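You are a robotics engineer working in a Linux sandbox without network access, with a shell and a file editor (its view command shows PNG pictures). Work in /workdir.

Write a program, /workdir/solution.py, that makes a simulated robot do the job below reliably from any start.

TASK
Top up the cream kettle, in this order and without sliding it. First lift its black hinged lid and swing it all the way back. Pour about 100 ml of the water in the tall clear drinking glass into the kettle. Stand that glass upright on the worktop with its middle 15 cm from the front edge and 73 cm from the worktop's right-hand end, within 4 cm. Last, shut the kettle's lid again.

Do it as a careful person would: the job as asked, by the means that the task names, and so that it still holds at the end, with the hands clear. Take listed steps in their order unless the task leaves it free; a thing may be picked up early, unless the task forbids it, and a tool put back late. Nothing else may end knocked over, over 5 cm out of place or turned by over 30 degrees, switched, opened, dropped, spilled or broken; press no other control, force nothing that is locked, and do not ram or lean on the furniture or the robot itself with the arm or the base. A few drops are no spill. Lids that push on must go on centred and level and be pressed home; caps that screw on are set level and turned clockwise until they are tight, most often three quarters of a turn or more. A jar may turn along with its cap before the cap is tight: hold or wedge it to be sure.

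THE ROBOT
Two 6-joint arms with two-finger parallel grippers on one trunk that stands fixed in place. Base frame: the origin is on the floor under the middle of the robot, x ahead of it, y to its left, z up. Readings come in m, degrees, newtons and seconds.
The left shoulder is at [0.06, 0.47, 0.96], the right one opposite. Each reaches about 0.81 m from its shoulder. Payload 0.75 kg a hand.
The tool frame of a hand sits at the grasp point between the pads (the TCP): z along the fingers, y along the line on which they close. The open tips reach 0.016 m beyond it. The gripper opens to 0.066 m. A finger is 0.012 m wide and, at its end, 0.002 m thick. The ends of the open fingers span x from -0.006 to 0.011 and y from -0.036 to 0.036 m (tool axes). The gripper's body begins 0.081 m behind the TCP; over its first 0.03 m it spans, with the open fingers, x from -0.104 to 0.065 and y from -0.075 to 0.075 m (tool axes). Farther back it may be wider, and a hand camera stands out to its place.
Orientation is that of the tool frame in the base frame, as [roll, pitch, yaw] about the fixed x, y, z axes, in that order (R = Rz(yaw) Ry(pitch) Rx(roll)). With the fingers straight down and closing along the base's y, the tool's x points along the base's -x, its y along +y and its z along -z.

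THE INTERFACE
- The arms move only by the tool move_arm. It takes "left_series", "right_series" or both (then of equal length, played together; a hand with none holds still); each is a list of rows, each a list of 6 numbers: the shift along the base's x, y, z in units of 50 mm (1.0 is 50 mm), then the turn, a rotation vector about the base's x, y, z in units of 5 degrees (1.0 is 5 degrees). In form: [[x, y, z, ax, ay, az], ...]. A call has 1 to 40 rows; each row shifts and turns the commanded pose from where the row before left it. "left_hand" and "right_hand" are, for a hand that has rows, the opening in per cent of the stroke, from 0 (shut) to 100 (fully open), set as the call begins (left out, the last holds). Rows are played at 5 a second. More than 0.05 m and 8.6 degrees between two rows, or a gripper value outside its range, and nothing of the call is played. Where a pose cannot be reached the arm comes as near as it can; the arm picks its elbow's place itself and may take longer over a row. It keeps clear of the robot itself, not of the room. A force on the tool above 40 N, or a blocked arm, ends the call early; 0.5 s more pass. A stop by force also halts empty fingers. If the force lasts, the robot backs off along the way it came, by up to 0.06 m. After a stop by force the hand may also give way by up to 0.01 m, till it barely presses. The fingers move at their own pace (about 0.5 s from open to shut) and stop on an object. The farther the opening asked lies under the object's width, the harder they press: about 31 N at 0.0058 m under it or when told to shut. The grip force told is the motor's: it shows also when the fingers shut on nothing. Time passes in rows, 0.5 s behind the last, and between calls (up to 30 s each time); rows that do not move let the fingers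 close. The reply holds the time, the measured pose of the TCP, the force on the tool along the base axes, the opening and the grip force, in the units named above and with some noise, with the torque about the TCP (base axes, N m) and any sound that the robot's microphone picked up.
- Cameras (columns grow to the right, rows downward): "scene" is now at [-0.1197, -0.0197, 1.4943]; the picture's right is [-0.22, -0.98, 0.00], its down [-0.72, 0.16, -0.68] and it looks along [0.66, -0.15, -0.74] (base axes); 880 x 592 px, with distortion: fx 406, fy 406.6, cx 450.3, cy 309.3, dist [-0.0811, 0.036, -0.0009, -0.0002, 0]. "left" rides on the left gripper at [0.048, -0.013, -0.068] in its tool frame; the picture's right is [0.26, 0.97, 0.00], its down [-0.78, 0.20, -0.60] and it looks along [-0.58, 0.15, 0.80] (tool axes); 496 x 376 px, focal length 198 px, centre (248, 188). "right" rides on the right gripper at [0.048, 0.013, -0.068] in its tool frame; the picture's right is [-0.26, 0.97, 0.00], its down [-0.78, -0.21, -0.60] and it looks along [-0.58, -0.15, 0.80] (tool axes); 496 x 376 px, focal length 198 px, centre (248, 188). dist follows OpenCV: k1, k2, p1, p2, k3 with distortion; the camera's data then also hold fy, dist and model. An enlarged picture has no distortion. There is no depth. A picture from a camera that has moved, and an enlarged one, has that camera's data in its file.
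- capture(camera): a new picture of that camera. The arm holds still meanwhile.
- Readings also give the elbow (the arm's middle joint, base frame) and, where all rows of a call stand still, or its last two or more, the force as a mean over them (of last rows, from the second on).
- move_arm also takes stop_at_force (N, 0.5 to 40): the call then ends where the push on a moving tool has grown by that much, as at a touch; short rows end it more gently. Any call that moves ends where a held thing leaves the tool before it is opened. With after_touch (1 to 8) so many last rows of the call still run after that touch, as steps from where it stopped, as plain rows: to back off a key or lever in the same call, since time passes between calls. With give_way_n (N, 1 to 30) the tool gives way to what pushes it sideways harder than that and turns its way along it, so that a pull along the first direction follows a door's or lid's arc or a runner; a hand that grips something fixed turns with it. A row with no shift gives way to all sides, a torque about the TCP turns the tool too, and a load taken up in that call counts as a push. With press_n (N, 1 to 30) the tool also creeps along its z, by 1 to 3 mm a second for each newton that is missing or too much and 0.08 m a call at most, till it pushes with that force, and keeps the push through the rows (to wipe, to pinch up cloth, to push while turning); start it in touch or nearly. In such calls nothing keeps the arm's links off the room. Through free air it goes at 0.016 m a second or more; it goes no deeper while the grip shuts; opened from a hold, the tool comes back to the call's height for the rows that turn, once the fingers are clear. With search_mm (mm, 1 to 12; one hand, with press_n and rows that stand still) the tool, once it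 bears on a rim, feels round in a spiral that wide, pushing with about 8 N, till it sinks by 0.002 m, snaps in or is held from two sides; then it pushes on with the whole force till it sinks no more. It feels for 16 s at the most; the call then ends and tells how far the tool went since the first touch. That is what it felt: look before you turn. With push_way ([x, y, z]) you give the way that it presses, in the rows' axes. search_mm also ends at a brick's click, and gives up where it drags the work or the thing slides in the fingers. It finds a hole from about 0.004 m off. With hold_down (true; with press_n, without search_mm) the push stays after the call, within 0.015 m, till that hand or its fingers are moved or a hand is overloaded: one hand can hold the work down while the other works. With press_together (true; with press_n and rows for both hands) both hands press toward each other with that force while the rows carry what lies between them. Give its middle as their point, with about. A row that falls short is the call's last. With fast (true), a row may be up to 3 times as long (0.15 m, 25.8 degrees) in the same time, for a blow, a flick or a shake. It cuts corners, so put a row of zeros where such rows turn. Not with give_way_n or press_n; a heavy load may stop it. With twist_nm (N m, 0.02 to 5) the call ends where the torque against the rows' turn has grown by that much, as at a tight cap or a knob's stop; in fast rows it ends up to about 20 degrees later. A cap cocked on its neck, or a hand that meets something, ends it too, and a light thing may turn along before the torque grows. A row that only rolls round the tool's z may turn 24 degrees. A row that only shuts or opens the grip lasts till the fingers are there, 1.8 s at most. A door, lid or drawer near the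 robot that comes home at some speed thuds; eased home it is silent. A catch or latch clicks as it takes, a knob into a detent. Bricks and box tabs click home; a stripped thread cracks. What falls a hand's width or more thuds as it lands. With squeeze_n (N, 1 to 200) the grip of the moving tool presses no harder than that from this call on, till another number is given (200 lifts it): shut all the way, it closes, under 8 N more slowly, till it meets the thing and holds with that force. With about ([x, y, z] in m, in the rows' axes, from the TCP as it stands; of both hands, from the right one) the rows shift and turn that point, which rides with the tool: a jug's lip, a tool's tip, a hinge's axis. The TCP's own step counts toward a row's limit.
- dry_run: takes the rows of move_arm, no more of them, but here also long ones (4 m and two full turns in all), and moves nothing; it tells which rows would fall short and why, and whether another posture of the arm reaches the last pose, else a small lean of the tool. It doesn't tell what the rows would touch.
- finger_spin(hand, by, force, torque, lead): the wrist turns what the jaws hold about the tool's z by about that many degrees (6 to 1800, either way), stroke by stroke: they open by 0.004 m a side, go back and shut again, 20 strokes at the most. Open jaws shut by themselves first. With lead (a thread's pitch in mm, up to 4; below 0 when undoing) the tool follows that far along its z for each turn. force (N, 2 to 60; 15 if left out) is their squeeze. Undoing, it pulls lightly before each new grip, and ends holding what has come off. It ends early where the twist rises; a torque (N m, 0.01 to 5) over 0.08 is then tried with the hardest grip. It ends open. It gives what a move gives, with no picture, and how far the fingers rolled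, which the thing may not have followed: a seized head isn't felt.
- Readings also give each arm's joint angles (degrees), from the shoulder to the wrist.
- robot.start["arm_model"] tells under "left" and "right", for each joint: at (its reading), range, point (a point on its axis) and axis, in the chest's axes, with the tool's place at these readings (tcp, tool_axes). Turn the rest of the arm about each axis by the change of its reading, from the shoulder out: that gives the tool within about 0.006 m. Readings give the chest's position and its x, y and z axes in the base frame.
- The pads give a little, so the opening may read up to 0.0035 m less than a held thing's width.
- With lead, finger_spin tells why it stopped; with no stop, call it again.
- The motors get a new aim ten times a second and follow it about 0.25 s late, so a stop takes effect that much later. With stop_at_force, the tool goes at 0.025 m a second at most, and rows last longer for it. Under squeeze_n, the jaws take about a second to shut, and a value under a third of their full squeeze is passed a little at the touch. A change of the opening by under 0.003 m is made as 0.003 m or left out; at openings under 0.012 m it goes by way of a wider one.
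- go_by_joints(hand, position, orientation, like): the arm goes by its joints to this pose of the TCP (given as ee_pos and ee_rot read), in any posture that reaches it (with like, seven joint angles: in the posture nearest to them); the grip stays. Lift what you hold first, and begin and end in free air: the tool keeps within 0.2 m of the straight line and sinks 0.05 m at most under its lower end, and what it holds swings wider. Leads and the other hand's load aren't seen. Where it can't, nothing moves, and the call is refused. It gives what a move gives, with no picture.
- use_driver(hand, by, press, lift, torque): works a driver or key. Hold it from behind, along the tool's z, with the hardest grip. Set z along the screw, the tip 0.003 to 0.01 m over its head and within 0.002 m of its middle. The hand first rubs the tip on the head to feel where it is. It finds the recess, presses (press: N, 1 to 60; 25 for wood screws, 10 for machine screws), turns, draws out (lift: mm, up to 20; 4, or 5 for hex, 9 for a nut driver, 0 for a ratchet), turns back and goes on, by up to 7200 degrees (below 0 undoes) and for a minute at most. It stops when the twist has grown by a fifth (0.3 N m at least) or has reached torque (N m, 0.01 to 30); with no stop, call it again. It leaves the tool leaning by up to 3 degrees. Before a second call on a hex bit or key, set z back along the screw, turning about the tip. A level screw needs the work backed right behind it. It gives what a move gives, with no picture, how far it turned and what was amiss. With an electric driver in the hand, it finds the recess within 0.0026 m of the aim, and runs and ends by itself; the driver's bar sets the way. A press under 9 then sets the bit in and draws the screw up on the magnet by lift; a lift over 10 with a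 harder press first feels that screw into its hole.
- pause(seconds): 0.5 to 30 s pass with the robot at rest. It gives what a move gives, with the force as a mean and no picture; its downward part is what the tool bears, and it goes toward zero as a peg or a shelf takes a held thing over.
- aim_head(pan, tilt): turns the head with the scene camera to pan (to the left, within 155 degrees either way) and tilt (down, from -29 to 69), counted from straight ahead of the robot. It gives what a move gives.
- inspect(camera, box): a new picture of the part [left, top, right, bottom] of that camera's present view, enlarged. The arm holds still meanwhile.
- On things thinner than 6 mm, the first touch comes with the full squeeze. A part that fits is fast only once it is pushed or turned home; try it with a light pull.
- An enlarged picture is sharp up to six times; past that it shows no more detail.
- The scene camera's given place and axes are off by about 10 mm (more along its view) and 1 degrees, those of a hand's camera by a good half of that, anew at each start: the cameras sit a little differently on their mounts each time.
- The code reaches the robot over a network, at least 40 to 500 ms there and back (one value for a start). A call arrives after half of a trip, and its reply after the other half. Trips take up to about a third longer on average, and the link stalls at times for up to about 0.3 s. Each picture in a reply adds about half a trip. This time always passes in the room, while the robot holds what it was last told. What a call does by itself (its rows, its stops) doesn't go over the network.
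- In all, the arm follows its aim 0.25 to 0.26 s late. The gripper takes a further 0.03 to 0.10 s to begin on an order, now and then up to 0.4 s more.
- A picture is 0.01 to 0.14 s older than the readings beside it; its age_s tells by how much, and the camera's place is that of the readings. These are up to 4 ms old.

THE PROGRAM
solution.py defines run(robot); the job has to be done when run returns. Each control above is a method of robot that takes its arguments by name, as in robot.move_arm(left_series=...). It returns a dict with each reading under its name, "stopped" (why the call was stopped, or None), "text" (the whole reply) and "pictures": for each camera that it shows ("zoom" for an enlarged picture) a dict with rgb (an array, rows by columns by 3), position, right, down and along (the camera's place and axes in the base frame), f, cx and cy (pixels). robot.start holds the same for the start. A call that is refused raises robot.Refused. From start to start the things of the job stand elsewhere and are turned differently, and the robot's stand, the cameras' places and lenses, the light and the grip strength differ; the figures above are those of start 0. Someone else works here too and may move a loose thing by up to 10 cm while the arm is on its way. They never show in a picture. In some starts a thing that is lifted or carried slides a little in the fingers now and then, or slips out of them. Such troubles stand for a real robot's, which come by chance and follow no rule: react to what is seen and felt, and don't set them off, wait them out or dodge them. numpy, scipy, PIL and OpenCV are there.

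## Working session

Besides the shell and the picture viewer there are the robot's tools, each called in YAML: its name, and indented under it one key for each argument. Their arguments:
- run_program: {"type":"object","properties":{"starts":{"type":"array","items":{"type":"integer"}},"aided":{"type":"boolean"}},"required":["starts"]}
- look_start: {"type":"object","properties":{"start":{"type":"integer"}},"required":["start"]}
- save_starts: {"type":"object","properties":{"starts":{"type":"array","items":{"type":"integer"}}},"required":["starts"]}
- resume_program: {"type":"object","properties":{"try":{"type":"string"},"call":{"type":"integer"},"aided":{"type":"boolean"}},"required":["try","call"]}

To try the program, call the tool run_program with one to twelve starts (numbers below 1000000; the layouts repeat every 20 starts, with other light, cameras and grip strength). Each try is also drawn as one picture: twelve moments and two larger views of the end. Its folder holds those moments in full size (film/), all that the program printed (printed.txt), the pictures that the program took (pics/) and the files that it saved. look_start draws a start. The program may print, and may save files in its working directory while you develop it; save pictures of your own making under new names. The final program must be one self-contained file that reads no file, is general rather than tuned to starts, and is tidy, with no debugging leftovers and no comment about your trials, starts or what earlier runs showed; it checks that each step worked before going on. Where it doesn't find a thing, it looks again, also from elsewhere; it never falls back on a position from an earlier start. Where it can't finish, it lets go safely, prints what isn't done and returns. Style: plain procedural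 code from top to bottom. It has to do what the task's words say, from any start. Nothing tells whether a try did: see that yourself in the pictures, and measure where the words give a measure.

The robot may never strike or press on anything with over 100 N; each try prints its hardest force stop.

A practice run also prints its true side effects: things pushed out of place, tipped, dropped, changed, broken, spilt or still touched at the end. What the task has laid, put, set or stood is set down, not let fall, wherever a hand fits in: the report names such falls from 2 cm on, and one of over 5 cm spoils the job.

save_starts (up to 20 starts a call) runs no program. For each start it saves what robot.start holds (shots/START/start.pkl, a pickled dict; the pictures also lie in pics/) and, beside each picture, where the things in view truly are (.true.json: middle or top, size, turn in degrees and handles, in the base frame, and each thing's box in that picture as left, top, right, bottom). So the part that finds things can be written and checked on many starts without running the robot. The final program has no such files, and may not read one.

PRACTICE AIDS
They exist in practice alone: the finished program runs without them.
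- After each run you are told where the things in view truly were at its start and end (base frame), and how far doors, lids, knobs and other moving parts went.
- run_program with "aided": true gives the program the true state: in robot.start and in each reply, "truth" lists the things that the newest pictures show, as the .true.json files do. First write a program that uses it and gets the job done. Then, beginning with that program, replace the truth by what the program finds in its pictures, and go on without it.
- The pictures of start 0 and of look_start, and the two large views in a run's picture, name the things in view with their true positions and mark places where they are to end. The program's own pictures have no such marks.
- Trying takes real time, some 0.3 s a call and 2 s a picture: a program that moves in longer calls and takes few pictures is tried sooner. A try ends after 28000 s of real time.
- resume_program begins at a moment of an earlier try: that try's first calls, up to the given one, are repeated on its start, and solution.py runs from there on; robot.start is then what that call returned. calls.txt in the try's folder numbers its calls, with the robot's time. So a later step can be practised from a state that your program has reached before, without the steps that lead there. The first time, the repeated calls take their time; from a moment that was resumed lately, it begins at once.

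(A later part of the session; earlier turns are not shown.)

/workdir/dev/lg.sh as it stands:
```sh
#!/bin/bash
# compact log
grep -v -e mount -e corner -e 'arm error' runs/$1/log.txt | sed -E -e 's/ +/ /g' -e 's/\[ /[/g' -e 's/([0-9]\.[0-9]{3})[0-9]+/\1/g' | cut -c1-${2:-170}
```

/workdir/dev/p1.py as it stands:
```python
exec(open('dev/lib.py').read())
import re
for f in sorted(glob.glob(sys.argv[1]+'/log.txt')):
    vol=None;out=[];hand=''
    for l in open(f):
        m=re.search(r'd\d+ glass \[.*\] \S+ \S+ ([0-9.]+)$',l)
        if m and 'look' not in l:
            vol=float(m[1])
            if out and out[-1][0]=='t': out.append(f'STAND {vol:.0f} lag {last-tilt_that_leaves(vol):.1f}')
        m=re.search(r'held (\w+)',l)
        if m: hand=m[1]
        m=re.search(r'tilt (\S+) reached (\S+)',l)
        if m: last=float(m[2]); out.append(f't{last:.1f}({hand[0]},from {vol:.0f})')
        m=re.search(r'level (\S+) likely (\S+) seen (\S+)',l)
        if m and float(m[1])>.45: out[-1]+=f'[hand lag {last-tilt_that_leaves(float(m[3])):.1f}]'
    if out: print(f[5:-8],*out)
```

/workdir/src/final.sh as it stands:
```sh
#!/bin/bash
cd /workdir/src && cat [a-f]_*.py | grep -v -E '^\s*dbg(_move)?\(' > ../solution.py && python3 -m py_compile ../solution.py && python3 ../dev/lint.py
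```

run_program:
  starts: [97,99,113,104]

```text
start 97: the program ran to its end; ended at 407 s after 205 calls; force stops 0; side effects: none; picture: runs/027_start97/film.png
truly, at the start (base frame, m): kettle lid middle [0.551, -0.072, 1.109], turned to -0.0 degrees (shut 0.0, open 82.0); tall glass middle [0.479, -0.24, 0.985], turned -89.0 degrees; kettle middle [0.532, -0.052, 1.008], turned 135.0 degrees; deep worktop top [0.72, 0.12, 0.91], turned -90.0 degrees
truly, at the end (base frame, m): kettle lid middle [0.553, -0.072, 1.109], turned to -0.0 degrees (shut 0.0, open 82.0); tall glass middle [0.493, 0.15, 0.985], turned -58.0 degrees; kettle middle [0.533, -0.052, 1.008], turned 135.0 degrees; deep worktop top [0.72, 0.12, 0.91], turned -90.0 degrees
truly, parts that move: kettle lid turns from 0 (shut) to 82 (open) degrees: -0 at the start, -0 to 82 on the way, -0 at the end; kettle switch turns from 0 (shut) to 14 (open) degrees: -0 at the start, -0 to -0 on the way, 0 at the end; tea drawer slides from 0 (shut) to 400 (open) mm: 0 at the start, 0 to 0 on the way, 0 at the end; kitchen scale tare button slides from 0 (shut) to 2 (open) mm: -0 at the start, -0 to -0 on the way, -0 at the end
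Trying again: the kettle is not as it was.
Trying again: the glass is not where it was.
Done: 113 ml poured.

start 99: the program ran to its end; ended at 296 s after 175 calls; force stops 0; side effects: none; picture: runs/027_start99/film.png
truly, at the start (base frame, m): kettle lid middle [0.453, -0.033, 1.109], turned to -0.0 degrees (shut 0.0, open 82.0); tall glass middle [0.463, -0.306, 0.985], turned 67.0 degrees; kettle middle [0.45, -0.061, 1.008], turned -95.0 degrees; deep worktop top [0.72, 0.12, 0.91], turned -90.0 degrees
truly, at the end (base frame, m): kettle lid middle [0.453, -0.033, 1.109], turned to -0.0 degrees (shut 0.0, open 82.0); tall glass middle [0.491, 0.15, 0.985], turned 139.0 degrees; kettle middle [0.45, -0.061, 1.008], turned -96.0 degrees; deep worktop top [0.72, 0.12, 0.91], turned -90.0 degrees
truly, parts that move: kettle lid turns from 0 (shut) to 82 (open) degrees: -0 at the start, -0 to 82 on the way, -0 at the end; kettle switch turns from 0 (shut) to 14 (open) degrees: -0 at the start, -0 to -0 on the way, 0 at the end; tea drawer slides from 0 (shut) to 400 (open) mm: 0 at the start, 0 to 0 on the way, 0 at the end; cutlery drawer slides from 0 (shut) to 400 (open) mm: 0 at the start, 0 to 0 on the way, 0 at the end
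Trying again: the kettle is not as it was.
Trying again: the glass is not where it was.
Trying again: the glass is not where it was.
Done: 104 ml poured.

start 113: the program ran to its end; ended at 381 s after 190 calls; force stops 0; side effects: none; picture: runs/027_start113/film.png
truly, at the start (base frame, m): kettle lid middle [0.451, 0.044, 1.109], turned to -0.0 degrees (shut 0.0, open 82.0); tall glass middle [0.413, -0.167, 0.985], turned 175.0 degrees; kettle middle [0.425, 0.033, 1.008], turned -156.0 degrees; deep worktop top [0.62, 0.17, 0.91], turned -90.0 degrees; dirty teaspoon middle [0.55, 0.39, 0.917], turned -78.0 degrees; dirty cereal bowl middle [0.652, 0.532, 0.95], turned -90.0 degrees; kettle switch middle [0.364, 0.112, 0.932], turned to -0.0 degrees (shut 0.0, open 14.0); dirty side plate middle [0.655, 0.535, 0.92], turned -50.0 degrees; dirty mug middle [0.665, 0.375, 0.957], turned -140.0 degrees; cutlery drawer middle [0.443, 0.584, 0.748], slid to 0.0 (shut 0.0, open 0.4); dish towel middle [0.645, -0.322, 0.914], its own corners [[0.511, -0.16, 0.913], [0.521, -0.494, 0.913], [0.779, -0.483, 0.913], [0.767, -0.149, 0.914]], 99% lying open
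truly, at the end (base frame, m): kettle lid middle [0.451, 0.044, 1.109], turned to -0.0 degrees (shut 0.0, open 82.0); tall glass middle [0.393, 0.195, 0.985], turned -163.0 degrees; kettle middle [0.425, 0.034, 1.008], turned -156.0 degrees; deep worktop top [0.62, 0.17, 0.91], turned -90.0 degrees; dirty teaspoon middle [0.55, 0.39, 0.917], turned -78.0 degrees; dirty cereal bowl middle [0.652, 0.532, 0.95], turned -90.0 degrees; dirty mug middle [0.665, 0.375, 0.957], turned -140.0 degrees; dirty side plate middle [0.655, 0.535, 0.92], turned -50.0 degrees
truly, parts that move: kettle lid turns from 0 (shut) to 82 (open) degrees: -0 at the start, -0 to 82 on the way, -0 at the end; kettle switch turns from 0 (shut) to 14 (open) degrees: -0 at the start, -0 to -0 on the way, 0 at the end; cutlery drawer slides from 0 (shut) to 400 (open) mm: 0 at the start, 0 to 0 on the way, 0 at the end; tea drawer slides from 0 (shut) to 400 (open) mm: 0 at the start, 0 to 0 on the way, 0 at the end
Trying again: the kettle is not as it was.
Trying again: the glass is not where it was.
Trying again: the glass has slid in the fingers.
Done: 113 ml poured.

start 104: the program ran to its end; ended at 359 s after 191 calls; force stops 0; side effects: none; picture: runs/027_start104/film.png
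truly, at the start (base frame, m): kettle lid middle [0.361, -0.028, 1.109], turned to -0.0 degrees (shut 0.0, open 82.0); tall glass middle [0.358, -0.194, 0.985], turned -79.0 degrees; kettle middle [0.386, -0.016, 1.008], turned 27.0 degrees; deep worktop top [0.62, 0.17, 0.91], turned -90.0 degrees; dirty teaspoon middle [0.55, 0.39, 0.917], turned -78.0 degrees; dirty cereal bowl middle [0.652, 0.532, 0.95], turned -90.0 degrees; dirty side plate middle [0.655, 0.535, 0.92], turned -50.0 degrees; dirty mug middle [0.665, 0.375, 0.957], turned -140.0 degrees; dish towel middle [0.645, -0.322, 0.914], its own corners [[0.511, -0.16, 0.913], [0.521, -0.494, 0.913], [0.779, -0.483, 0.913], [0.767, -0.149, 0.914]], 99% lying open; cutlery drawer middle [0.443, 0.584, 0.748], slid to 0.0 (shut 0.0, open 0.4)
truly, at the end (base frame, m): kettle lid middle [0.362, -0.029, 1.109], turned to -0.0 degrees (shut 0.0, open 82.0); tall glass middle [0.401, 0.204, 0.985], turned -64.0 degrees; kettle middle [0.387, -0.016, 1.008], turned 27.0 degrees; deep worktop top [0.62, 0.17, 0.91], turned -90.0 degrees; dirty teaspoon middle [0.55, 0.39, 0.917], turned -78.0 degrees; dirty mug middle [0.665, 0.375, 0.957], turned -140.0 degrees
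truly, parts that move: kettle lid turns from 0 (shut) to 82 (open) degrees: -0 at the start, -0 to 82 on the way, -0 at the end; cutlery drawer slides from 0 (shut) to 400 (open) mm: 0 at the start, 0 to 0 on the way, 0 at the end; tea drawer slides from 0 (shut) to 400 (open) mm: 0 at the start, 0 to 0 on the way, 0 at the end; kettle switch turns from 0 (shut) to 14 (open) degrees: 0 at the start, 0 to 0 on the way, 0 at the end
Trying again: the kettle is not as it was.
Trying again: the glass is not where it was.
Done: 107 ml poured.
```

```bash
cd /workdir; bash src/final.sh >/dev/null; python3 dev/p1.py 'runs/027*'; for s in 97 113 104; do echo == $s; bash dev/lg.sh 027_start$s 130 | grep -E "FAKE|glass look|held|TROUBLE|kettle check|tilt|STEP" | sed -n 3,24p; done
```

```text
027_start104 t81.5(r,from 155) STAND 52 lag 0.6
027_start113 t83.0(l,from 145) STAND 33 lag -0.4
027_start97 t79.9(r,from 169) STAND 93 lag 3.8 t81.3(r,from 93) STAND 56 lag 0.9
027_start99 t80.8(l,from 163) STAND 61 lag 1.0
== 97
[14] d03 kettle check [-0.000 -0.000 -0.000 0.036 0.001 0.000 0. ] 0.048 0.0
[15] d04 TROUBLE the kettle is not as it was
[24] STEP poured 0.02 lid 0 to goal [-0.012 -0.390 0. ]
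[27] d08 kettle check [-0.000 -0.000 -0.001 -0.228 -0.020 -0.001 0. ] 0.755 0.0
[57] FAKE glass shift 0.09 [0.568 -0.249 0.91 ]
[57] STEP poured -0.035 lid 82 to goal [0.077 -0.399 0. ]
[61] d15 glass look right 0.438 [-0.003 -0.004 -0.004] [-0.100 1.741 -0. ] 0.072
[62] d16 TROUBLE the glass is not where it was
[71] FAKE glass shift 0.035 [0.472 -0.275 0.91 ]
[71] STEP poured 0.024 lid 82 to goal [-0.018 -0.425 0. ]
[75] d20 glass look right 1.271 [0.009 0.025 0.003] [0.932 0.443 0.000] 0.072
[77] d21 glass look right 0.865 [0.007 0.027 -0.003] [1.020 0.607 -0.001] 0.071
[79] d22 glass look right 0.854 [0.007 0.026 -0.001 ] [1.298 0.560 -0.000] 0.072
[83] d24 held right 0.025 [7.624 -26.595 0. ] [0.000 0.000] 0.281
[83] d25 held right 0.06 [7.147 35.090 -0. ] [-0.003 -0.007] 0.921
[89] d28 held right 0.025 [-2.587 -0.209 -5.785] [0.043 -0.013] 0.708
[90] d29 kettle check [-0.000 0.000 -0.000 -0.049 0.134 0.006 -0.349] 0.789 0.643
[94] tilt 79.902 reached 79.912 
[103] d35 held right 0.025 [-0.836 -14.653 3.342] [0.333 -0.581] 0.567
[105] d36 held right 0.025 [-0.490 -0.202 -0.554] [0.536 -0.265] 0.667
[114] STEP poured 75.265 lid 82 to goal [-0.070 -0.289 0. ]
[117] d39 glass look right 1.479 [0.004 -0.007 0.003] [0.809 0.938 0.000] 0.101
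== 113
[14] d03 kettle check [0.000 -0.000 0.000 -0.207 -0.003 -0.005 0. ] 0.083 0.0
[15] d04 TROUBLE the kettle is not as it was
[24] STEP poured -0.025 lid 0 to goal [0.020 -0.368 0. ]
[28] d08 kettle check [0.000 -0. -0.001 -0.007 0.062 0.208 0. ] 0.702 0.792
[57] FAKE glass shift 0.09 [0.483 -0.222 0.91 ]
[57] STEP poured 0.177 lid 81 to goal [0.092 -0.422 0. ]
[61] d15 glass look right 0.786 [-0.001 -0.036 0.003 ] [0.006 -2.317 0. ] 0.081
[62] d16 TROUBLE the glass is not where it was
[71] FAKE glass shift 0.035 [0.441 -0.185 0.91 ]
[71] STEP poured 0.055 lid 81 to goal [0.050 -0.385 0. ]
[75] d20 glass look right 1.458 [-0.023 0.009 -0.003 ] [1.016 0.021 -0.000] 0.081
[80] d21 glass look right 0.979 [-0.023 0.008 0.000] [1.07 -0.180 -0.000] 0.08
[82] d22 glass look right 1.083 [-0.023 0.008 -0.000] [1.171 -0.459 -0.000] 0.08
[86] d24 held right 0.025 [-28.392 17.032 -0. ] [0.001 0.001] 0.556
[90] d26 TROUBLE the glass has slid in the fingers
[94] d29 held right 0.025 [0.098 -1.143 -0.066] [-0.102 0.672 ] 1.0
[96] d30 held right 0.025 [-0.407 0.276 -0.750] [-0.429 -0.019] 1.0
[105] STEP poured 1.382 lid 81 to goal [-0.078 -0.295 0. ]
[109] d33 glass look left 1.771 [-0.007 -0.002 -0.009] [1.945 1.259 -0.000] 0.081
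[112] d34 glass look left 1.867 [-0.006 0.001 -0.008] [2.218 1.706 0.000] 0.081
[115] d35 glass look left 1.818 [-0.006 0.001 -0.008] [2.230 1.792 0.000] 0.081
[120] d37 held left 0.025 [-0.238 0.055 -0. ] [-0.004 -0.006] 0.979
== 104
[14] d03 kettle check [-0.000 0.000 -0.000 0.076 -0.047 -0.020 0. ] 0.11 0.088
[15] d04 TROUBLE the kettle is not as it was
[24] STEP poured 0.025 lid 0 to goal [-0.033 -0.395 0. ]
[27] d08 kettle check [0.000 -0. -0.001 0.068 0.031 0.258 0. ] 0.968 0.971
[57] FAKE glass shift 0.09 [0.409 -0.268 0.91 ]
[57] STEP poured 0.07 lid 82.0 to goal [0.018 -0.468 0. ]
[61] d15 glass look right 0.458 [-0.011 0.028 0.019] [2.591 -3.227 0.000] 0.077
[62] d16 TROUBLE the glass is not where it was
[71] FAKE glass shift 0.035 [0.346 -0.228 0.91 ]
[71] STEP poured -0.089 lid 82.0 to goal [-0.044 -0.428 0. ]
[74] d20 glass look right 1.104 [0.004 0.036 -0.003] [-0.069 0.536 -0.000] 0.077
[77] d21 glass look right 0.667 [0.003 0.038 -0.000] [-0.114 0.360 -0.000] 0.077
[80] d22 glass look right 0.708 [0.004 0.038 -0.000] [-0.150 0.172 -0.000] 0.077
[84] d24 held right 0.025 [27.045 -23.743 0. ] [0.000 0.000] 0.312
[84] d25 held right 0.06 [8.241 35.593 -0. ] [-0.001 -0.000] 0.938
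[92] d29 held right 0.025 [-4.633 -0.425 -5.614] [0.692 0.049 ] 0.609
[93] d30 kettle check [-0.000 -0.000 -0.000 -0.331 0.098 0.000 0.932 ] 0.658 0.595
[97] tilt 81.5 reached 81.489 
[106] d36 held right 0.025 [1.569 -3.49 3.272] [0.668 -0.895] 1.0
[108] d37 held right 0.025 [-0.909 0.020 -1.123] [0.342 -0.079] 0.935
[117] STEP poured 102.895 lid 82.0 to goal [-0.033 -0.419 0. ]
[121] d40 glass look right 1.375 [-0.000 0.005 0.005] [0.535 -1.001 0.000] 0.117
```

```bash
cd /workdir; bash src/final.sh; cp solution.py final_a.py; md5sum solution.py
```

```text
unused top-level: set()
unused in glass_shape {'eye'}
unused in finger_shape {'eye'}
1570 lines; long: []
False False
4f05fa0e092548131b6b0faf391b4281  solution.py
```

run_program:
  starts: [118,119,120,121,122,123,124,125,126,127,128,129]

```text
start 118: the program ran to its end; ended at 372 s after 220 calls; force stops 0; side effects: none; picture: runs/028_start118/film.png
truly, at the start (base frame, m): kettle lid middle [0.368, -0.029, 1.109], turned to -0.0 degrees (shut 0.0, open 82.0); tall glass middle [0.395, -0.234, 0.985], turned -166.0 degrees; kettle middle [0.379, -0.003, 1.008], turned 68.0 degrees; deep worktop top [0.62, 0.17, 0.91], turned -90.0 degrees; dirty teaspoon middle [0.55, 0.39, 0.917], turned -78.0 degrees; dirty cereal bowl middle [0.652, 0.532, 0.95], turned -90.0 degrees; dirty side plate middle [0.655, 0.535, 0.92], turned -50.0 degrees; dirty mug middle [0.665, 0.375, 0.957], turned -140.0 degrees; cutlery drawer middle [0.443, 0.584, 0.748], slid to 0.0 (shut 0.0, open 0.4); dish towel middle [0.645, -0.322, 0.914], its own corners [[0.511, -0.16, 0.913], [0.521, -0.494, 0.913], [0.779, -0.483, 0.913], [0.767, -0.149, 0.914]], 99% lying open
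truly, at the end (base frame, m): kettle lid middle [0.368, -0.028, 1.109], turned to -0.0 degrees (shut 0.0, open 82.0); tall glass middle [0.388, 0.202, 0.985], turned -110.0 degrees; kettle middle [0.379, -0.003, 1.008], turned 69.0 degrees; deep worktop top [0.62, 0.17, 0.91], turned -90.0 degrees; dirty cereal bowl middle [0.652, 0.532, 0.95], turned -90.0 degrees; dirty teaspoon middle [0.55, 0.39, 0.917], turned -78.0 degrees
truly, parts that move: kettle lid turns from 0 (shut) to 82 (open) degrees: -0 at the start, -0 to 82 on the way, -0 at the end; cutlery drawer slides from 0 (shut) to 400 (open) mm: 0 at the start, 0 to 0 on the way, 0 at the end; tea drawer slides from 0 (shut) to 400 (open) mm: 0 at the start, 0 to 0 on the way, 0 at the end; kettle switch turns from 0 (shut) to 14 (open) degrees: 0 at the start, 0 to 0 on the way, 0 at the end
Done: 105 ml poured.

start 119: the program ran to its end; ended at 239 s after 125 calls; force stops 0; side effects: none; picture: runs/028_start119/film.png
truly, at the start (base frame, m): kettle lid middle [0.453, -0.033, 1.109], turned to -0.0 degrees (shut 0.0, open 82.0); tall glass middle [0.463, -0.306, 0.985], turned 67.0 degrees; kettle middle [0.45, -0.061, 1.008], turned -95.0 degrees; deep worktop top [0.72, 0.12, 0.91], turned -90.0 degrees
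truly, at the end (base frame, m): kettle lid middle [0.454, -0.034, 1.109], turned to -0.0 degrees (shut 0.0, open 82.0); tall glass middle [0.492, 0.15, 0.985], turned 136.0 degrees; kettle middle [0.45, -0.062, 1.008], turned -96.0 degrees; deep worktop top [0.72, 0.12, 0.91], turned -90.0 degrees
truly, parts that move: kettle lid turns from 0 (shut) to 82 (open) degrees: -0 at the start, -0 to 81.9 on the way, -0 at the end; kettle switch turns from 0 (shut) to 14 (open) degrees: -0 at the start, -0 to -0 on the way, 0 at the end; tea drawer slides from 0 (shut) to 400 (open) mm: 0 at the start, 0 to 0 on the way, 0 at the end; cutlery drawer slides from 0 (shut) to 400 (open) mm: 0 at the start, 0 to 0 on the way, 0 at the end
Done: 113 ml poured.

start 120: the program ran to its end; ended at 318 s after 158 calls; force stops 0; side effects: none; picture: runs/028_start120/film.png
truly, at the start (base frame, m): kettle lid middle [0.438, -0.089, 1.109], turned to -0.0 degrees (shut 0.0, open 82.0); tall glass middle [0.45, -0.25, 0.985], turned -62.0 degrees; kettle middle [0.449, -0.063, 1.008], turned 68.0 degrees; deep worktop top [0.67, 0.12, 0.91], turned -90.0 degrees; dirty teaspoon middle [0.6, 0.34, 0.917], turned -78.0 degrees
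truly, at the end (base frame, m): kettle lid middle [0.439, -0.088, 1.109], turned to -0.0 degrees (shut 0.0, open 82.0); tall glass middle [0.442, 0.149, 0.985], turned -47.0 degrees; kettle middle [0.45, -0.062, 1.008], turned 68.0 degrees; deep worktop top [0.67, 0.12, 0.91], turned -90.0 degrees
truly, parts that move: kettle lid turns from 0 (shut) to 82 (open) degrees: -0 at the start, -0 to 82 on the way, -0 at the end; tea drawer slides from 0 (shut) to 400 (open) mm: 0 at the start, 0 to 0 on the way, 0 at the end; kettle switch turns from 0 (shut) to 14 (open) degrees: 0 at the start, 0 to 0 on the way, 0 at the end; cutlery drawer slides from 0 (shut) to 400 (open) mm: 0 at the start, 0 to 0 on the way, 0 at the end
Trying again: the glass has slid in the fingers.
Done: 108 ml poured.

start 121: the program ran to its end; ended at 282 s after 130 calls; force stops 0; side effects: none; picture: runs/028_start121/film.png
truly, at the start (base frame, m): kettle lid middle [0.432, -0.031, 1.109], turned to -0.0 degrees (shut 0.0, open 82.0); tall glass middle [0.346, -0.356, 0.985], turned 45.0 degrees; kettle middle [0.441, -0.058, 1.008], turned -70.0 degrees; deep worktop top [0.62, 0.12, 0.91], turned -90.0 degrees; dirty teaspoon middle [0.55, 0.34, 0.917], turned -78.0 degrees; dirty cereal bowl middle [0.652, 0.482, 0.95], turned -90.0 degrees; kettle switch middle [0.358, -0.113, 0.932], turned to -0.0 degrees (shut 0.0, open 14.0); dirty side plate middle [0.655, 0.485, 0.92], turned -50.0 degrees; dish towel middle [0.645, -0.372, 0.914], its own corners [[0.511, -0.21, 0.913], [0.521, -0.544, 0.913], [0.779, -0.533, 0.913], [0.767, -0.199, 0.914]], 99% lying open; cutlery drawer middle [0.443, 0.534, 0.748], slid to 0.0 (shut 0.0, open 0.4);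 dirty mug middle [0.665, 0.325, 0.957], turned -140.0 degrees
truly, at the end (base frame, m): kettle lid middle [0.432, -0.03, 1.109], turned to -0.0 degrees (shut 0.0, open 82.0); tall glass middle [0.388, 0.168, 0.985], turned 69.0 degrees; kettle middle [0.441, -0.057, 1.008], turned -70.0 degrees; deep worktop top [0.62, 0.12, 0.91], turned -90.0 degrees
truly, parts that move: kettle lid turns from 0 (shut) to 82 (open) degrees: -0 at the start, -0 to 82 on the way, -0 at the end; kettle switch turns from 0 (shut) to 14 (open) degrees: -0 at the start, -0 to -0 on the way, 0 at the end; cutlery drawer slides from 0 (shut) to 400 (open) mm: 0 at the start, 0 to 0 on the way, 0 at the end; tea drawer slides from 0 (shut) to 400 (open) mm: 0 at the start, 0 to 0 on the way, 0 at the end
Done: 104 ml poured.

start 122: the program ran to its end; ended at 269 s after 136 calls; force stops 0; side effects: none; picture: runs/028_start122/film.png
truly, at the start (base frame, m): kettle lid middle [0.423, 0.02, 1.109], turned to -0.0 degrees (shut 0.0, open 82.0); tall glass middle [0.411, -0.327, 0.985], turned -132.0 degrees; kettle middle [0.449, 0.008, 1.008], turned -24.0 degrees; deep worktop top [0.62, 0.17, 0.91], turned -90.0 degrees; dirty teaspoon middle [0.55, 0.39, 0.917], turned -78.0 degrees; dirty cereal bowl middle [0.652, 0.532, 0.95], turned -90.0 degrees; dirty side plate middle [0.655, 0.535, 0.92], turned -50.0 degrees; dirty mug middle [0.665, 0.375, 0.957], turned -140.0 degrees; dish towel middle [0.645, -0.322, 0.914], its own corners [[0.511, -0.16, 0.913], [0.521, -0.494, 0.913], [0.779, -0.483, 0.913], [0.767, -0.149, 0.914]], 99% lying open; cutlery drawer middle [0.443, 0.584, 0.748], slid to 0.0 (shut 0.0, open 0.4)
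truly, at the end (base frame, m): kettle lid middle [0.424, 0.022, 1.109], turned to -0.0 degrees (shut 0.0, open 82.0); tall glass middle [0.394, 0.202, 0.985], turned -60.0 degrees; kettle middle [0.449, 0.01, 1.008], turned -24.0 degrees; deep worktop top [0.62, 0.17, 0.91], turned -90.0 degrees
truly, parts that move: kettle lid turns from 0 (shut) to 82 (open) degrees: -0 at the start, -0 to 82 on the way, -0 at the end; cutlery drawer slides from 0 (shut) to 400 (open) mm: 0 at the start, 0 to 0 on the way, 0 at the end; kettle switch turns from 0 (shut) to 14 (open) degrees: -0 at the start, -0 to -0 on the way, 0 at the end; tea drawer slides from 0 (shut) to 400 (open) mm: 0 at the start, 0 to 0 on the way, 0 at the end
Done: 105 ml poured.

start 123: the program ran to its end; ended at 307 s after 166 calls; force stops 1, the hardest at 40 N; side effects: none; picture: runs/028_start123/film.png
truly, at the start (base frame, m): kettle lid middle [0.498, -0.052, 1.109], turned to -0.0 degrees (shut 0.0, open 82.0); tall glass middle [0.461, -0.372, 0.985], turned -24.0 degrees; kettle middle [0.471, -0.059, 1.008], turned -165.0 degrees; deep worktop top [0.72, 0.12, 0.91], turned -90.0 degrees
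truly, at the end (base frame, m): kettle lid middle [0.49, -0.053, 1.109], turned to -0.0 degrees (shut 0.0, open 82.0); tall glass middle [0.49, 0.155, 0.985], turned 47.0 degrees; kettle middle [0.463, -0.061, 1.008], turned -162.0 degrees; deep worktop top [0.72, 0.12, 0.91], turned -90.0 degrees
truly, parts that move: kettle lid turns from 0 (shut) to 82 (open) degrees: -0 at the start, -0 to 82 on the way, -0 at the end; kettle switch turns from 0 (shut) to 14 (open) degrees: -0 at the start, -0 to -0 on the way, 0 at the end; tea drawer slides from 0 (shut) to 400 (open) mm: 0 at the start, 0 to 0 on the way, 0 at the end; cutlery drawer slides from 0 (shut) to 400 (open) mm: 0 at the start, 0 to 0 on the way, 0 at the end
Trying again: the right arm was stopped: stopped in row 6 (right hand): the held thing left the tool; the commanded pose is now the measured one.
Done: 88 ml poured.

start 124: the program ran to its end; ended at 261 s after 160 calls; force stops 0; side effects: none; picture: runs/028_start124/film.png
truly, at the start (base frame, m): kettle lid middle [0.361, -0.028, 1.109], turned to -0.0 degrees (shut 0.0, open 82.0); tall glass middle [0.358, -0.194, 0.985], turned -79.0 degrees; kettle middle [0.386, -0.016, 1.008], turned 27.0 degrees; deep worktop top [0.62, 0.17, 0.91], turned -90.0 degrees; dirty teaspoon middle [0.55, 0.39, 0.917], turned -78.0 degrees; dirty cereal bowl middle [0.652, 0.532, 0.95], turned -90.0 degrees; dirty side plate middle [0.655, 0.535, 0.92], turned -50.0 degrees; dirty mug middle [0.665, 0.375, 0.957], turned -140.0 degrees; dish towel middle [0.645, -0.322, 0.914], its own corners [[0.511, -0.16, 0.913], [0.521, -0.494, 0.913], [0.779, -0.483, 0.913], [0.767, -0.149, 0.914]], 99% lying open; cutlery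 drawer middle [0.443, 0.584, 0.748], slid to 0.0 (shut 0.0, open 0.4)
truly, at the end (base frame, m): kettle lid middle [0.361, -0.028, 1.109], turned to -0.0 degrees (shut 0.0, open 82.0); tall glass middle [0.389, 0.199, 0.985], turned -47.0 degrees; kettle middle [0.386, -0.016, 1.008], turned 26.0 degrees; deep worktop top [0.62, 0.17, 0.91], turned -90.0 degrees; dirty teaspoon middle [0.55, 0.39, 0.917], turned -78.0 degrees; dirty mug middle [0.665, 0.375, 0.957], turned -140.0 degrees
truly, parts that move: kettle lid turns from 0 (shut) to 82 (open) degrees: -0 at the start, -0 to 81.8 on the way, -0 at the end; cutlery drawer slides from 0 (shut) to 400 (open) mm: 0 at the start, 0 to 0 on the way, 0 at the end; tea drawer slides from 0 (shut) to 400 (open) mm: 0 at the start, 0 to 0 on the way, 0 at the end; kettle switch turns from 0 (shut) to 14 (open) degrees: 0 at the start, 0 to 0 on the way, 0 at the end
Done: 107 ml poured.

start 125: the program ran to its end; ended at 298 s after 165 calls; force stops 0; side effects: none; picture: runs/028_start125/film.png
truly, at the start (base frame, m): kettle lid middle [0.454, -0.046, 1.109], turned to -0.0 degrees (shut 0.0, open 82.0); tall glass middle [0.421, -0.308, 0.985], turned 40.0 degrees; kettle middle [0.446, -0.073, 1.008], turned -107.0 degrees; deep worktop top [0.67, 0.12, 0.91], turned -90.0 degrees; dirty teaspoon middle [0.6, 0.34, 0.917], turned -78.0 degrees
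truly, at the end (base frame, m): kettle lid middle [0.455, -0.045, 1.109], turned to -0.0 degrees (shut 0.0, open 82.0); tall glass middle [0.44, 0.151, 0.985], turned 79.0 degrees; kettle middle [0.446, -0.072, 1.008], turned -109.0 degrees; deep worktop top [0.67, 0.12, 0.91], turned -90.0 degrees
truly, parts that move: kettle lid turns from 0 (shut) to 82 (open) degrees: -0 at the start, -0 to 82 on the way, -0 at the end; kettle switch turns from 0 (shut) to 14 (open) degrees: -0 at the start, -0 to -0 on the way, 0 at the end; tea drawer slides from 0 (shut) to 400 (open) mm: 0 at the start, 0 to 0 on the way, 0 at the end; cutlery drawer slides from 0 (shut) to 400 (open) mm: 0 at the start, 0 to 0 on the way, 0 at the end
Done: 87 ml poured.

start 126: the program ran to its end; ended at 284 s after 163 calls; force stops 0; side effects: none; picture: runs/028_start126/film.png
truly, at the start (base frame, m): kettle lid middle [0.473, -0.065, 1.109], turned to -0.0 degrees (shut 0.0, open 82.0); tall glass middle [0.509, -0.27, 0.985], turned 173.0 degrees; kettle middle [0.499, -0.056, 1.008], turned 21.0 degrees; deep worktop top [0.72, 0.12, 0.91], turned -90.0 degrees
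truly, at the end (base frame, m): kettle lid middle [0.474, -0.065, 1.109], turned to -0.0 degrees (shut 0.0, open 82.0); tall glass middle [0.491, 0.151, 0.985], turned -125.0 degrees; kettle middle [0.5, -0.055, 1.008], turned 21.0 degrees; deep worktop top [0.72, 0.12, 0.91], turned -90.0 degrees
truly, parts that move: kettle lid turns from 0 (shut) to 82 (open) degrees: -0 at the start, -0 to 82 on the way, -0 at the end; kettle switch turns from 0 (shut) to 14 (open) degrees: -0 at the start, -0 to -0 on the way, 0 at the end; tea drawer slides from 0 (shut) to 400 (open) mm: 0 at the start, 0 to 0 on the way, 0 at the end; cutlery drawer slides from 0 (shut) to 400 (open) mm: 0 at the start, 0 to 0 on the way, 0 at the end
Done: 88 ml poured.

start 127: the program ran to its end; ended at 319 s after 165 calls; force stops 0; side effects: none; picture: runs/028_start127/film.png
truly, at the start (base frame, m): kettle lid middle [0.325, -0.091, 1.109], turned to -0.0 degrees (shut 0.0, open 82.0); tall glass middle [0.369, -0.283, 0.985], turned 127.0 degrees; kettle middle [0.325, -0.063, 1.008], turned 92.0 degrees; deep worktop top [0.62, 0.12, 0.91], turned -90.0 degrees; dirty teaspoon middle [0.55, 0.34, 0.917], turned -78.0 degrees; dirty cereal bowl middle [0.652, 0.482, 0.95], turned -90.0 degrees; dirty side plate middle [0.655, 0.485, 0.92], turned -50.0 degrees; dish towel middle [0.645, -0.372, 0.914], its own corners [[0.511, -0.21, 0.913], [0.521, -0.544, 0.913], [0.779, -0.533, 0.913], [0.767, -0.199, 0.914]], 99% lying open; cutlery drawer middle [0.443, 0.534, 0.748], slid to 0.0 (shut 0.0, open 0.4); dirty mug middle [0.665, 0.325, 0.957], turned -140.0 degrees
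truly, at the end (base frame, m): kettle lid middle [0.325, -0.088, 1.109], turned to -0.0 degrees (shut 0.0, open 82.0); tall glass middle [0.394, 0.152, 0.985], turned 152.0 degrees; kettle middle [0.323, -0.06, 1.008], turned 95.0 degrees; deep worktop top [0.62, 0.12, 0.91], turned -90.0 degrees; dirty cereal bowl middle [0.652, 0.482, 0.95], turned -90.0 degrees; dirty side plate middle [0.655, 0.485, 0.92], turned -50.0 degrees; dirty side plate middle [0.625, 0.695, 0.92], turned -90.0 degrees; dirty teaspoon middle [0.55, 0.34, 0.917], turned -78.0 degrees
truly, parts that move: kettle lid turns from 0 (shut) to 82 (open) degrees: -0 at the start, -0 to 81.9 on the way, -0 at the end; cutlery drawer slides from 0 (shut) to 400 (open) mm: 0 at the start, 0 to 0 on the way, 0 at the end; kettle switch turns from 0 (shut) to 14 (open) degrees: -0 at the start, -0 to -0 on the way, 0 at the end; tea drawer slides from 0 (shut) to 400 (open) mm: 0 at the start, 0 to 0 on the way, 0 at the end
Done: 109 ml poured.

start 128: the program ran to its end; ended at 266 s after 143 calls; force stops 0; side effects: none; picture: runs/028_start128/film.png
truly, at the start (base frame, m): kettle lid middle [0.407, -0.102, 1.109], turned to -0.0 degrees (shut 0.0, open 82.0); tall glass middle [0.474, -0.349, 0.985], turned 32.0 degrees; kettle middle [0.433, -0.093, 1.008], turned 20.0 degrees; deep worktop top [0.67, 0.07, 0.91], turned -90.0 degrees; dirty teaspoon middle [0.6, 0.29, 0.917], turned -78.0 degrees
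truly, at the end (base frame, m): kettle lid middle [0.407, -0.103, 1.109], turned to -0.0 degrees (shut 0.0, open 82.0); tall glass middle [0.446, 0.102, 0.985], turned 77.0 degrees; kettle middle [0.434, -0.093, 1.008], turned 21.0 degrees; deep worktop top [0.67, 0.07, 0.91], turned -90.0 degrees
truly, parts that move: kettle lid turns from 0 (shut) to 82 (open) degrees: -0 at the start, -0 to 81.9 on the way, -0 at the end; tea drawer slides from 0 (shut) to 400 (open) mm: 0 at the start, 0 to 0 on the way, 0 at the end; kettle switch turns from 0 (shut) to 14 (open) degrees: 0 at the start, 0 to 0 on the way, 0 at the end; kitchen scale tare button slides from 0 (shut) to 2 (open) mm: -0 at the start, -0 to -0 on the way, -0 at the end
Done: 92 ml poured.

start 129: the program ran to its end; ended at 298 s after 175 calls; force stops 0; side effects: none; picture: runs/028_start129/film.png
truly, at the start (base frame, m): kettle lid middle [0.352, -0.121, 1.109], turned to -0.0 degrees (shut 0.0, open 82.0); tall glass middle [0.337, -0.304, 0.985], turned 91.0 degrees; kettle middle [0.379, -0.113, 1.008], turned 19.0 degrees; deep worktop top [0.62, 0.12, 0.91], turned -90.0 degrees; dirty teaspoon middle [0.55, 0.34, 0.917], turned -78.0 degrees; dirty cereal bowl middle [0.652, 0.482, 0.95], turned -90.0 degrees; dirty side plate middle [0.655, 0.485, 0.92], turned -50.0 degrees; dish towel middle [0.645, -0.372, 0.914], its own corners [[0.511, -0.21, 0.913], [0.521, -0.544, 0.913], [0.779, -0.533, 0.913], [0.767, -0.199, 0.914]], 99% lying open; cutlery drawer middle [0.443, 0.534, 0.748], slid to 0.0 (shut 0.0, open 0.4); dirty mug middle [0.665, 0.325, 0.957], turned -140.0 degrees
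truly, at the end (base frame, m): kettle lid middle [0.352, -0.123, 1.109], turned to -0.0 degrees (shut 0.0, open 82.0); tall glass middle [0.396, 0.152, 0.985], turned 100.0 degrees; kettle middle [0.379, -0.114, 1.008], turned 18.0 degrees; deep worktop top [0.62, 0.12, 0.91], turned -90.0 degrees
truly, parts that move: kettle lid turns from 0 (shut) to 82 (open) degrees: -0 at the start, -0 to 81.9 on the way, -0 at the end; cutlery drawer slides from 0 (shut) to 400 (open) mm: 0 at the start, 0 to 0 on the way, 0 at the end; tea drawer slides from 0 (shut) to 400 (open) mm: 0 at the start, 0 to 0 on the way, 0 at the end; kettle switch turns from 0 (shut) to 14 (open) degrees: 0 at the start, 0 to 0 on the way, 0 at the end
Done: 96 ml poured.
```

```bash
cd /workdir; cat runs/028_start123/printed.txt; ls runs/028_start123; cut -c1-150 runs/028_start123/calls.txt | sed -n 1,175p | grep -n -i -E "stop|force" | head -20; sed -n 15,20p runs/028_start123/calls.txt | cut -c1-250; bash dev/lg.sh 023_start103 170 | grep -E "kettle|knob|shut" 
```

```text
Trying again: the right arm was stopped: stopped in row 6 (right hand): the held thing left the tool; the commanded pose is now the measured one.
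Done: 88 ml poured.
calls.txt
film
film.png
pics
printed.txt
solution.py
15 18.1 s capture
16 23.0 s move_arm
17 23.1 s capture
18 28.5 s move_arm
19 28.6 s capture
20 33.7 s move_arm
[8] d01 kettle [0.504 -0.052 1.103 -164.946 0.082 0.343 0. ] 0.755
[14] d03 knob look right 45.0 0.792 [-0.013 0.011 0.002] [0.833 0.163 -1.166] [28.2 6.9 96.8 109.1 46.4 28.2]
[16] d04 knob look right 30.0 0.743 [-0.009 0.009 0.002] [0.087 0.937 2.823] [30.1 7.7 90. 94.3 40.5 55.5]
[18] d05 knob look right 15.0 0.75 [-0.009 0.007 -0.001 ] [-0.761 1.496 2.586] [28.1 13. 79.5 75. 47.8 86. ]
[20] d06 knob look right 0.0 0.778 [-0.007 0.005 -0.002] [-1.405 1.856 2.140] [26.7 18.9 68. 62.3 57.4 109.8]
[22] knob grip 0.021 [1.909 1.47 1.597] [77.182 20. 0.002]
[40] d07 kettle [0.496 -0.050 1.105 -164.044 -0.020 0.056 81.381] 0.677
[65] d19 kettle check [-0.000 0. -0.001 -0.006 -0.013 0.056 0.040] 0.662 0.406
[88] d27 kettle [0.496 -0.050 1.105 -164.032 0.006 0.041 81.110] 0.683
[113] d39 kettle check [-0.000 0. -0.000 -0.006 -0.006 0.046 0.102] 0.665 0.364
[137] d48 kettle [0.496 -0.050 1.105 -164.028 -0.002 0.034 81.094] 0.695
[178] d64 kettle [0.496 -0.050 1.105 -164.019 -0.002 0.044 81.039] 0.683
[206] d74 kettle [0.496 -0.050 1.104 -164.030 -0.013 0.047 81.099] 0.689
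[212] d76 kettle check [-0.000 -0. -0.001 -0.018 -0.019 0.054 -0.219 ] 0.701 0.44
[213] shut right [63.824 28. 0. ] heard: click
[216] d77 kettle [0.498 -0.051 1.103 -164.125 0.097 0.343 0. ] 0.742
```

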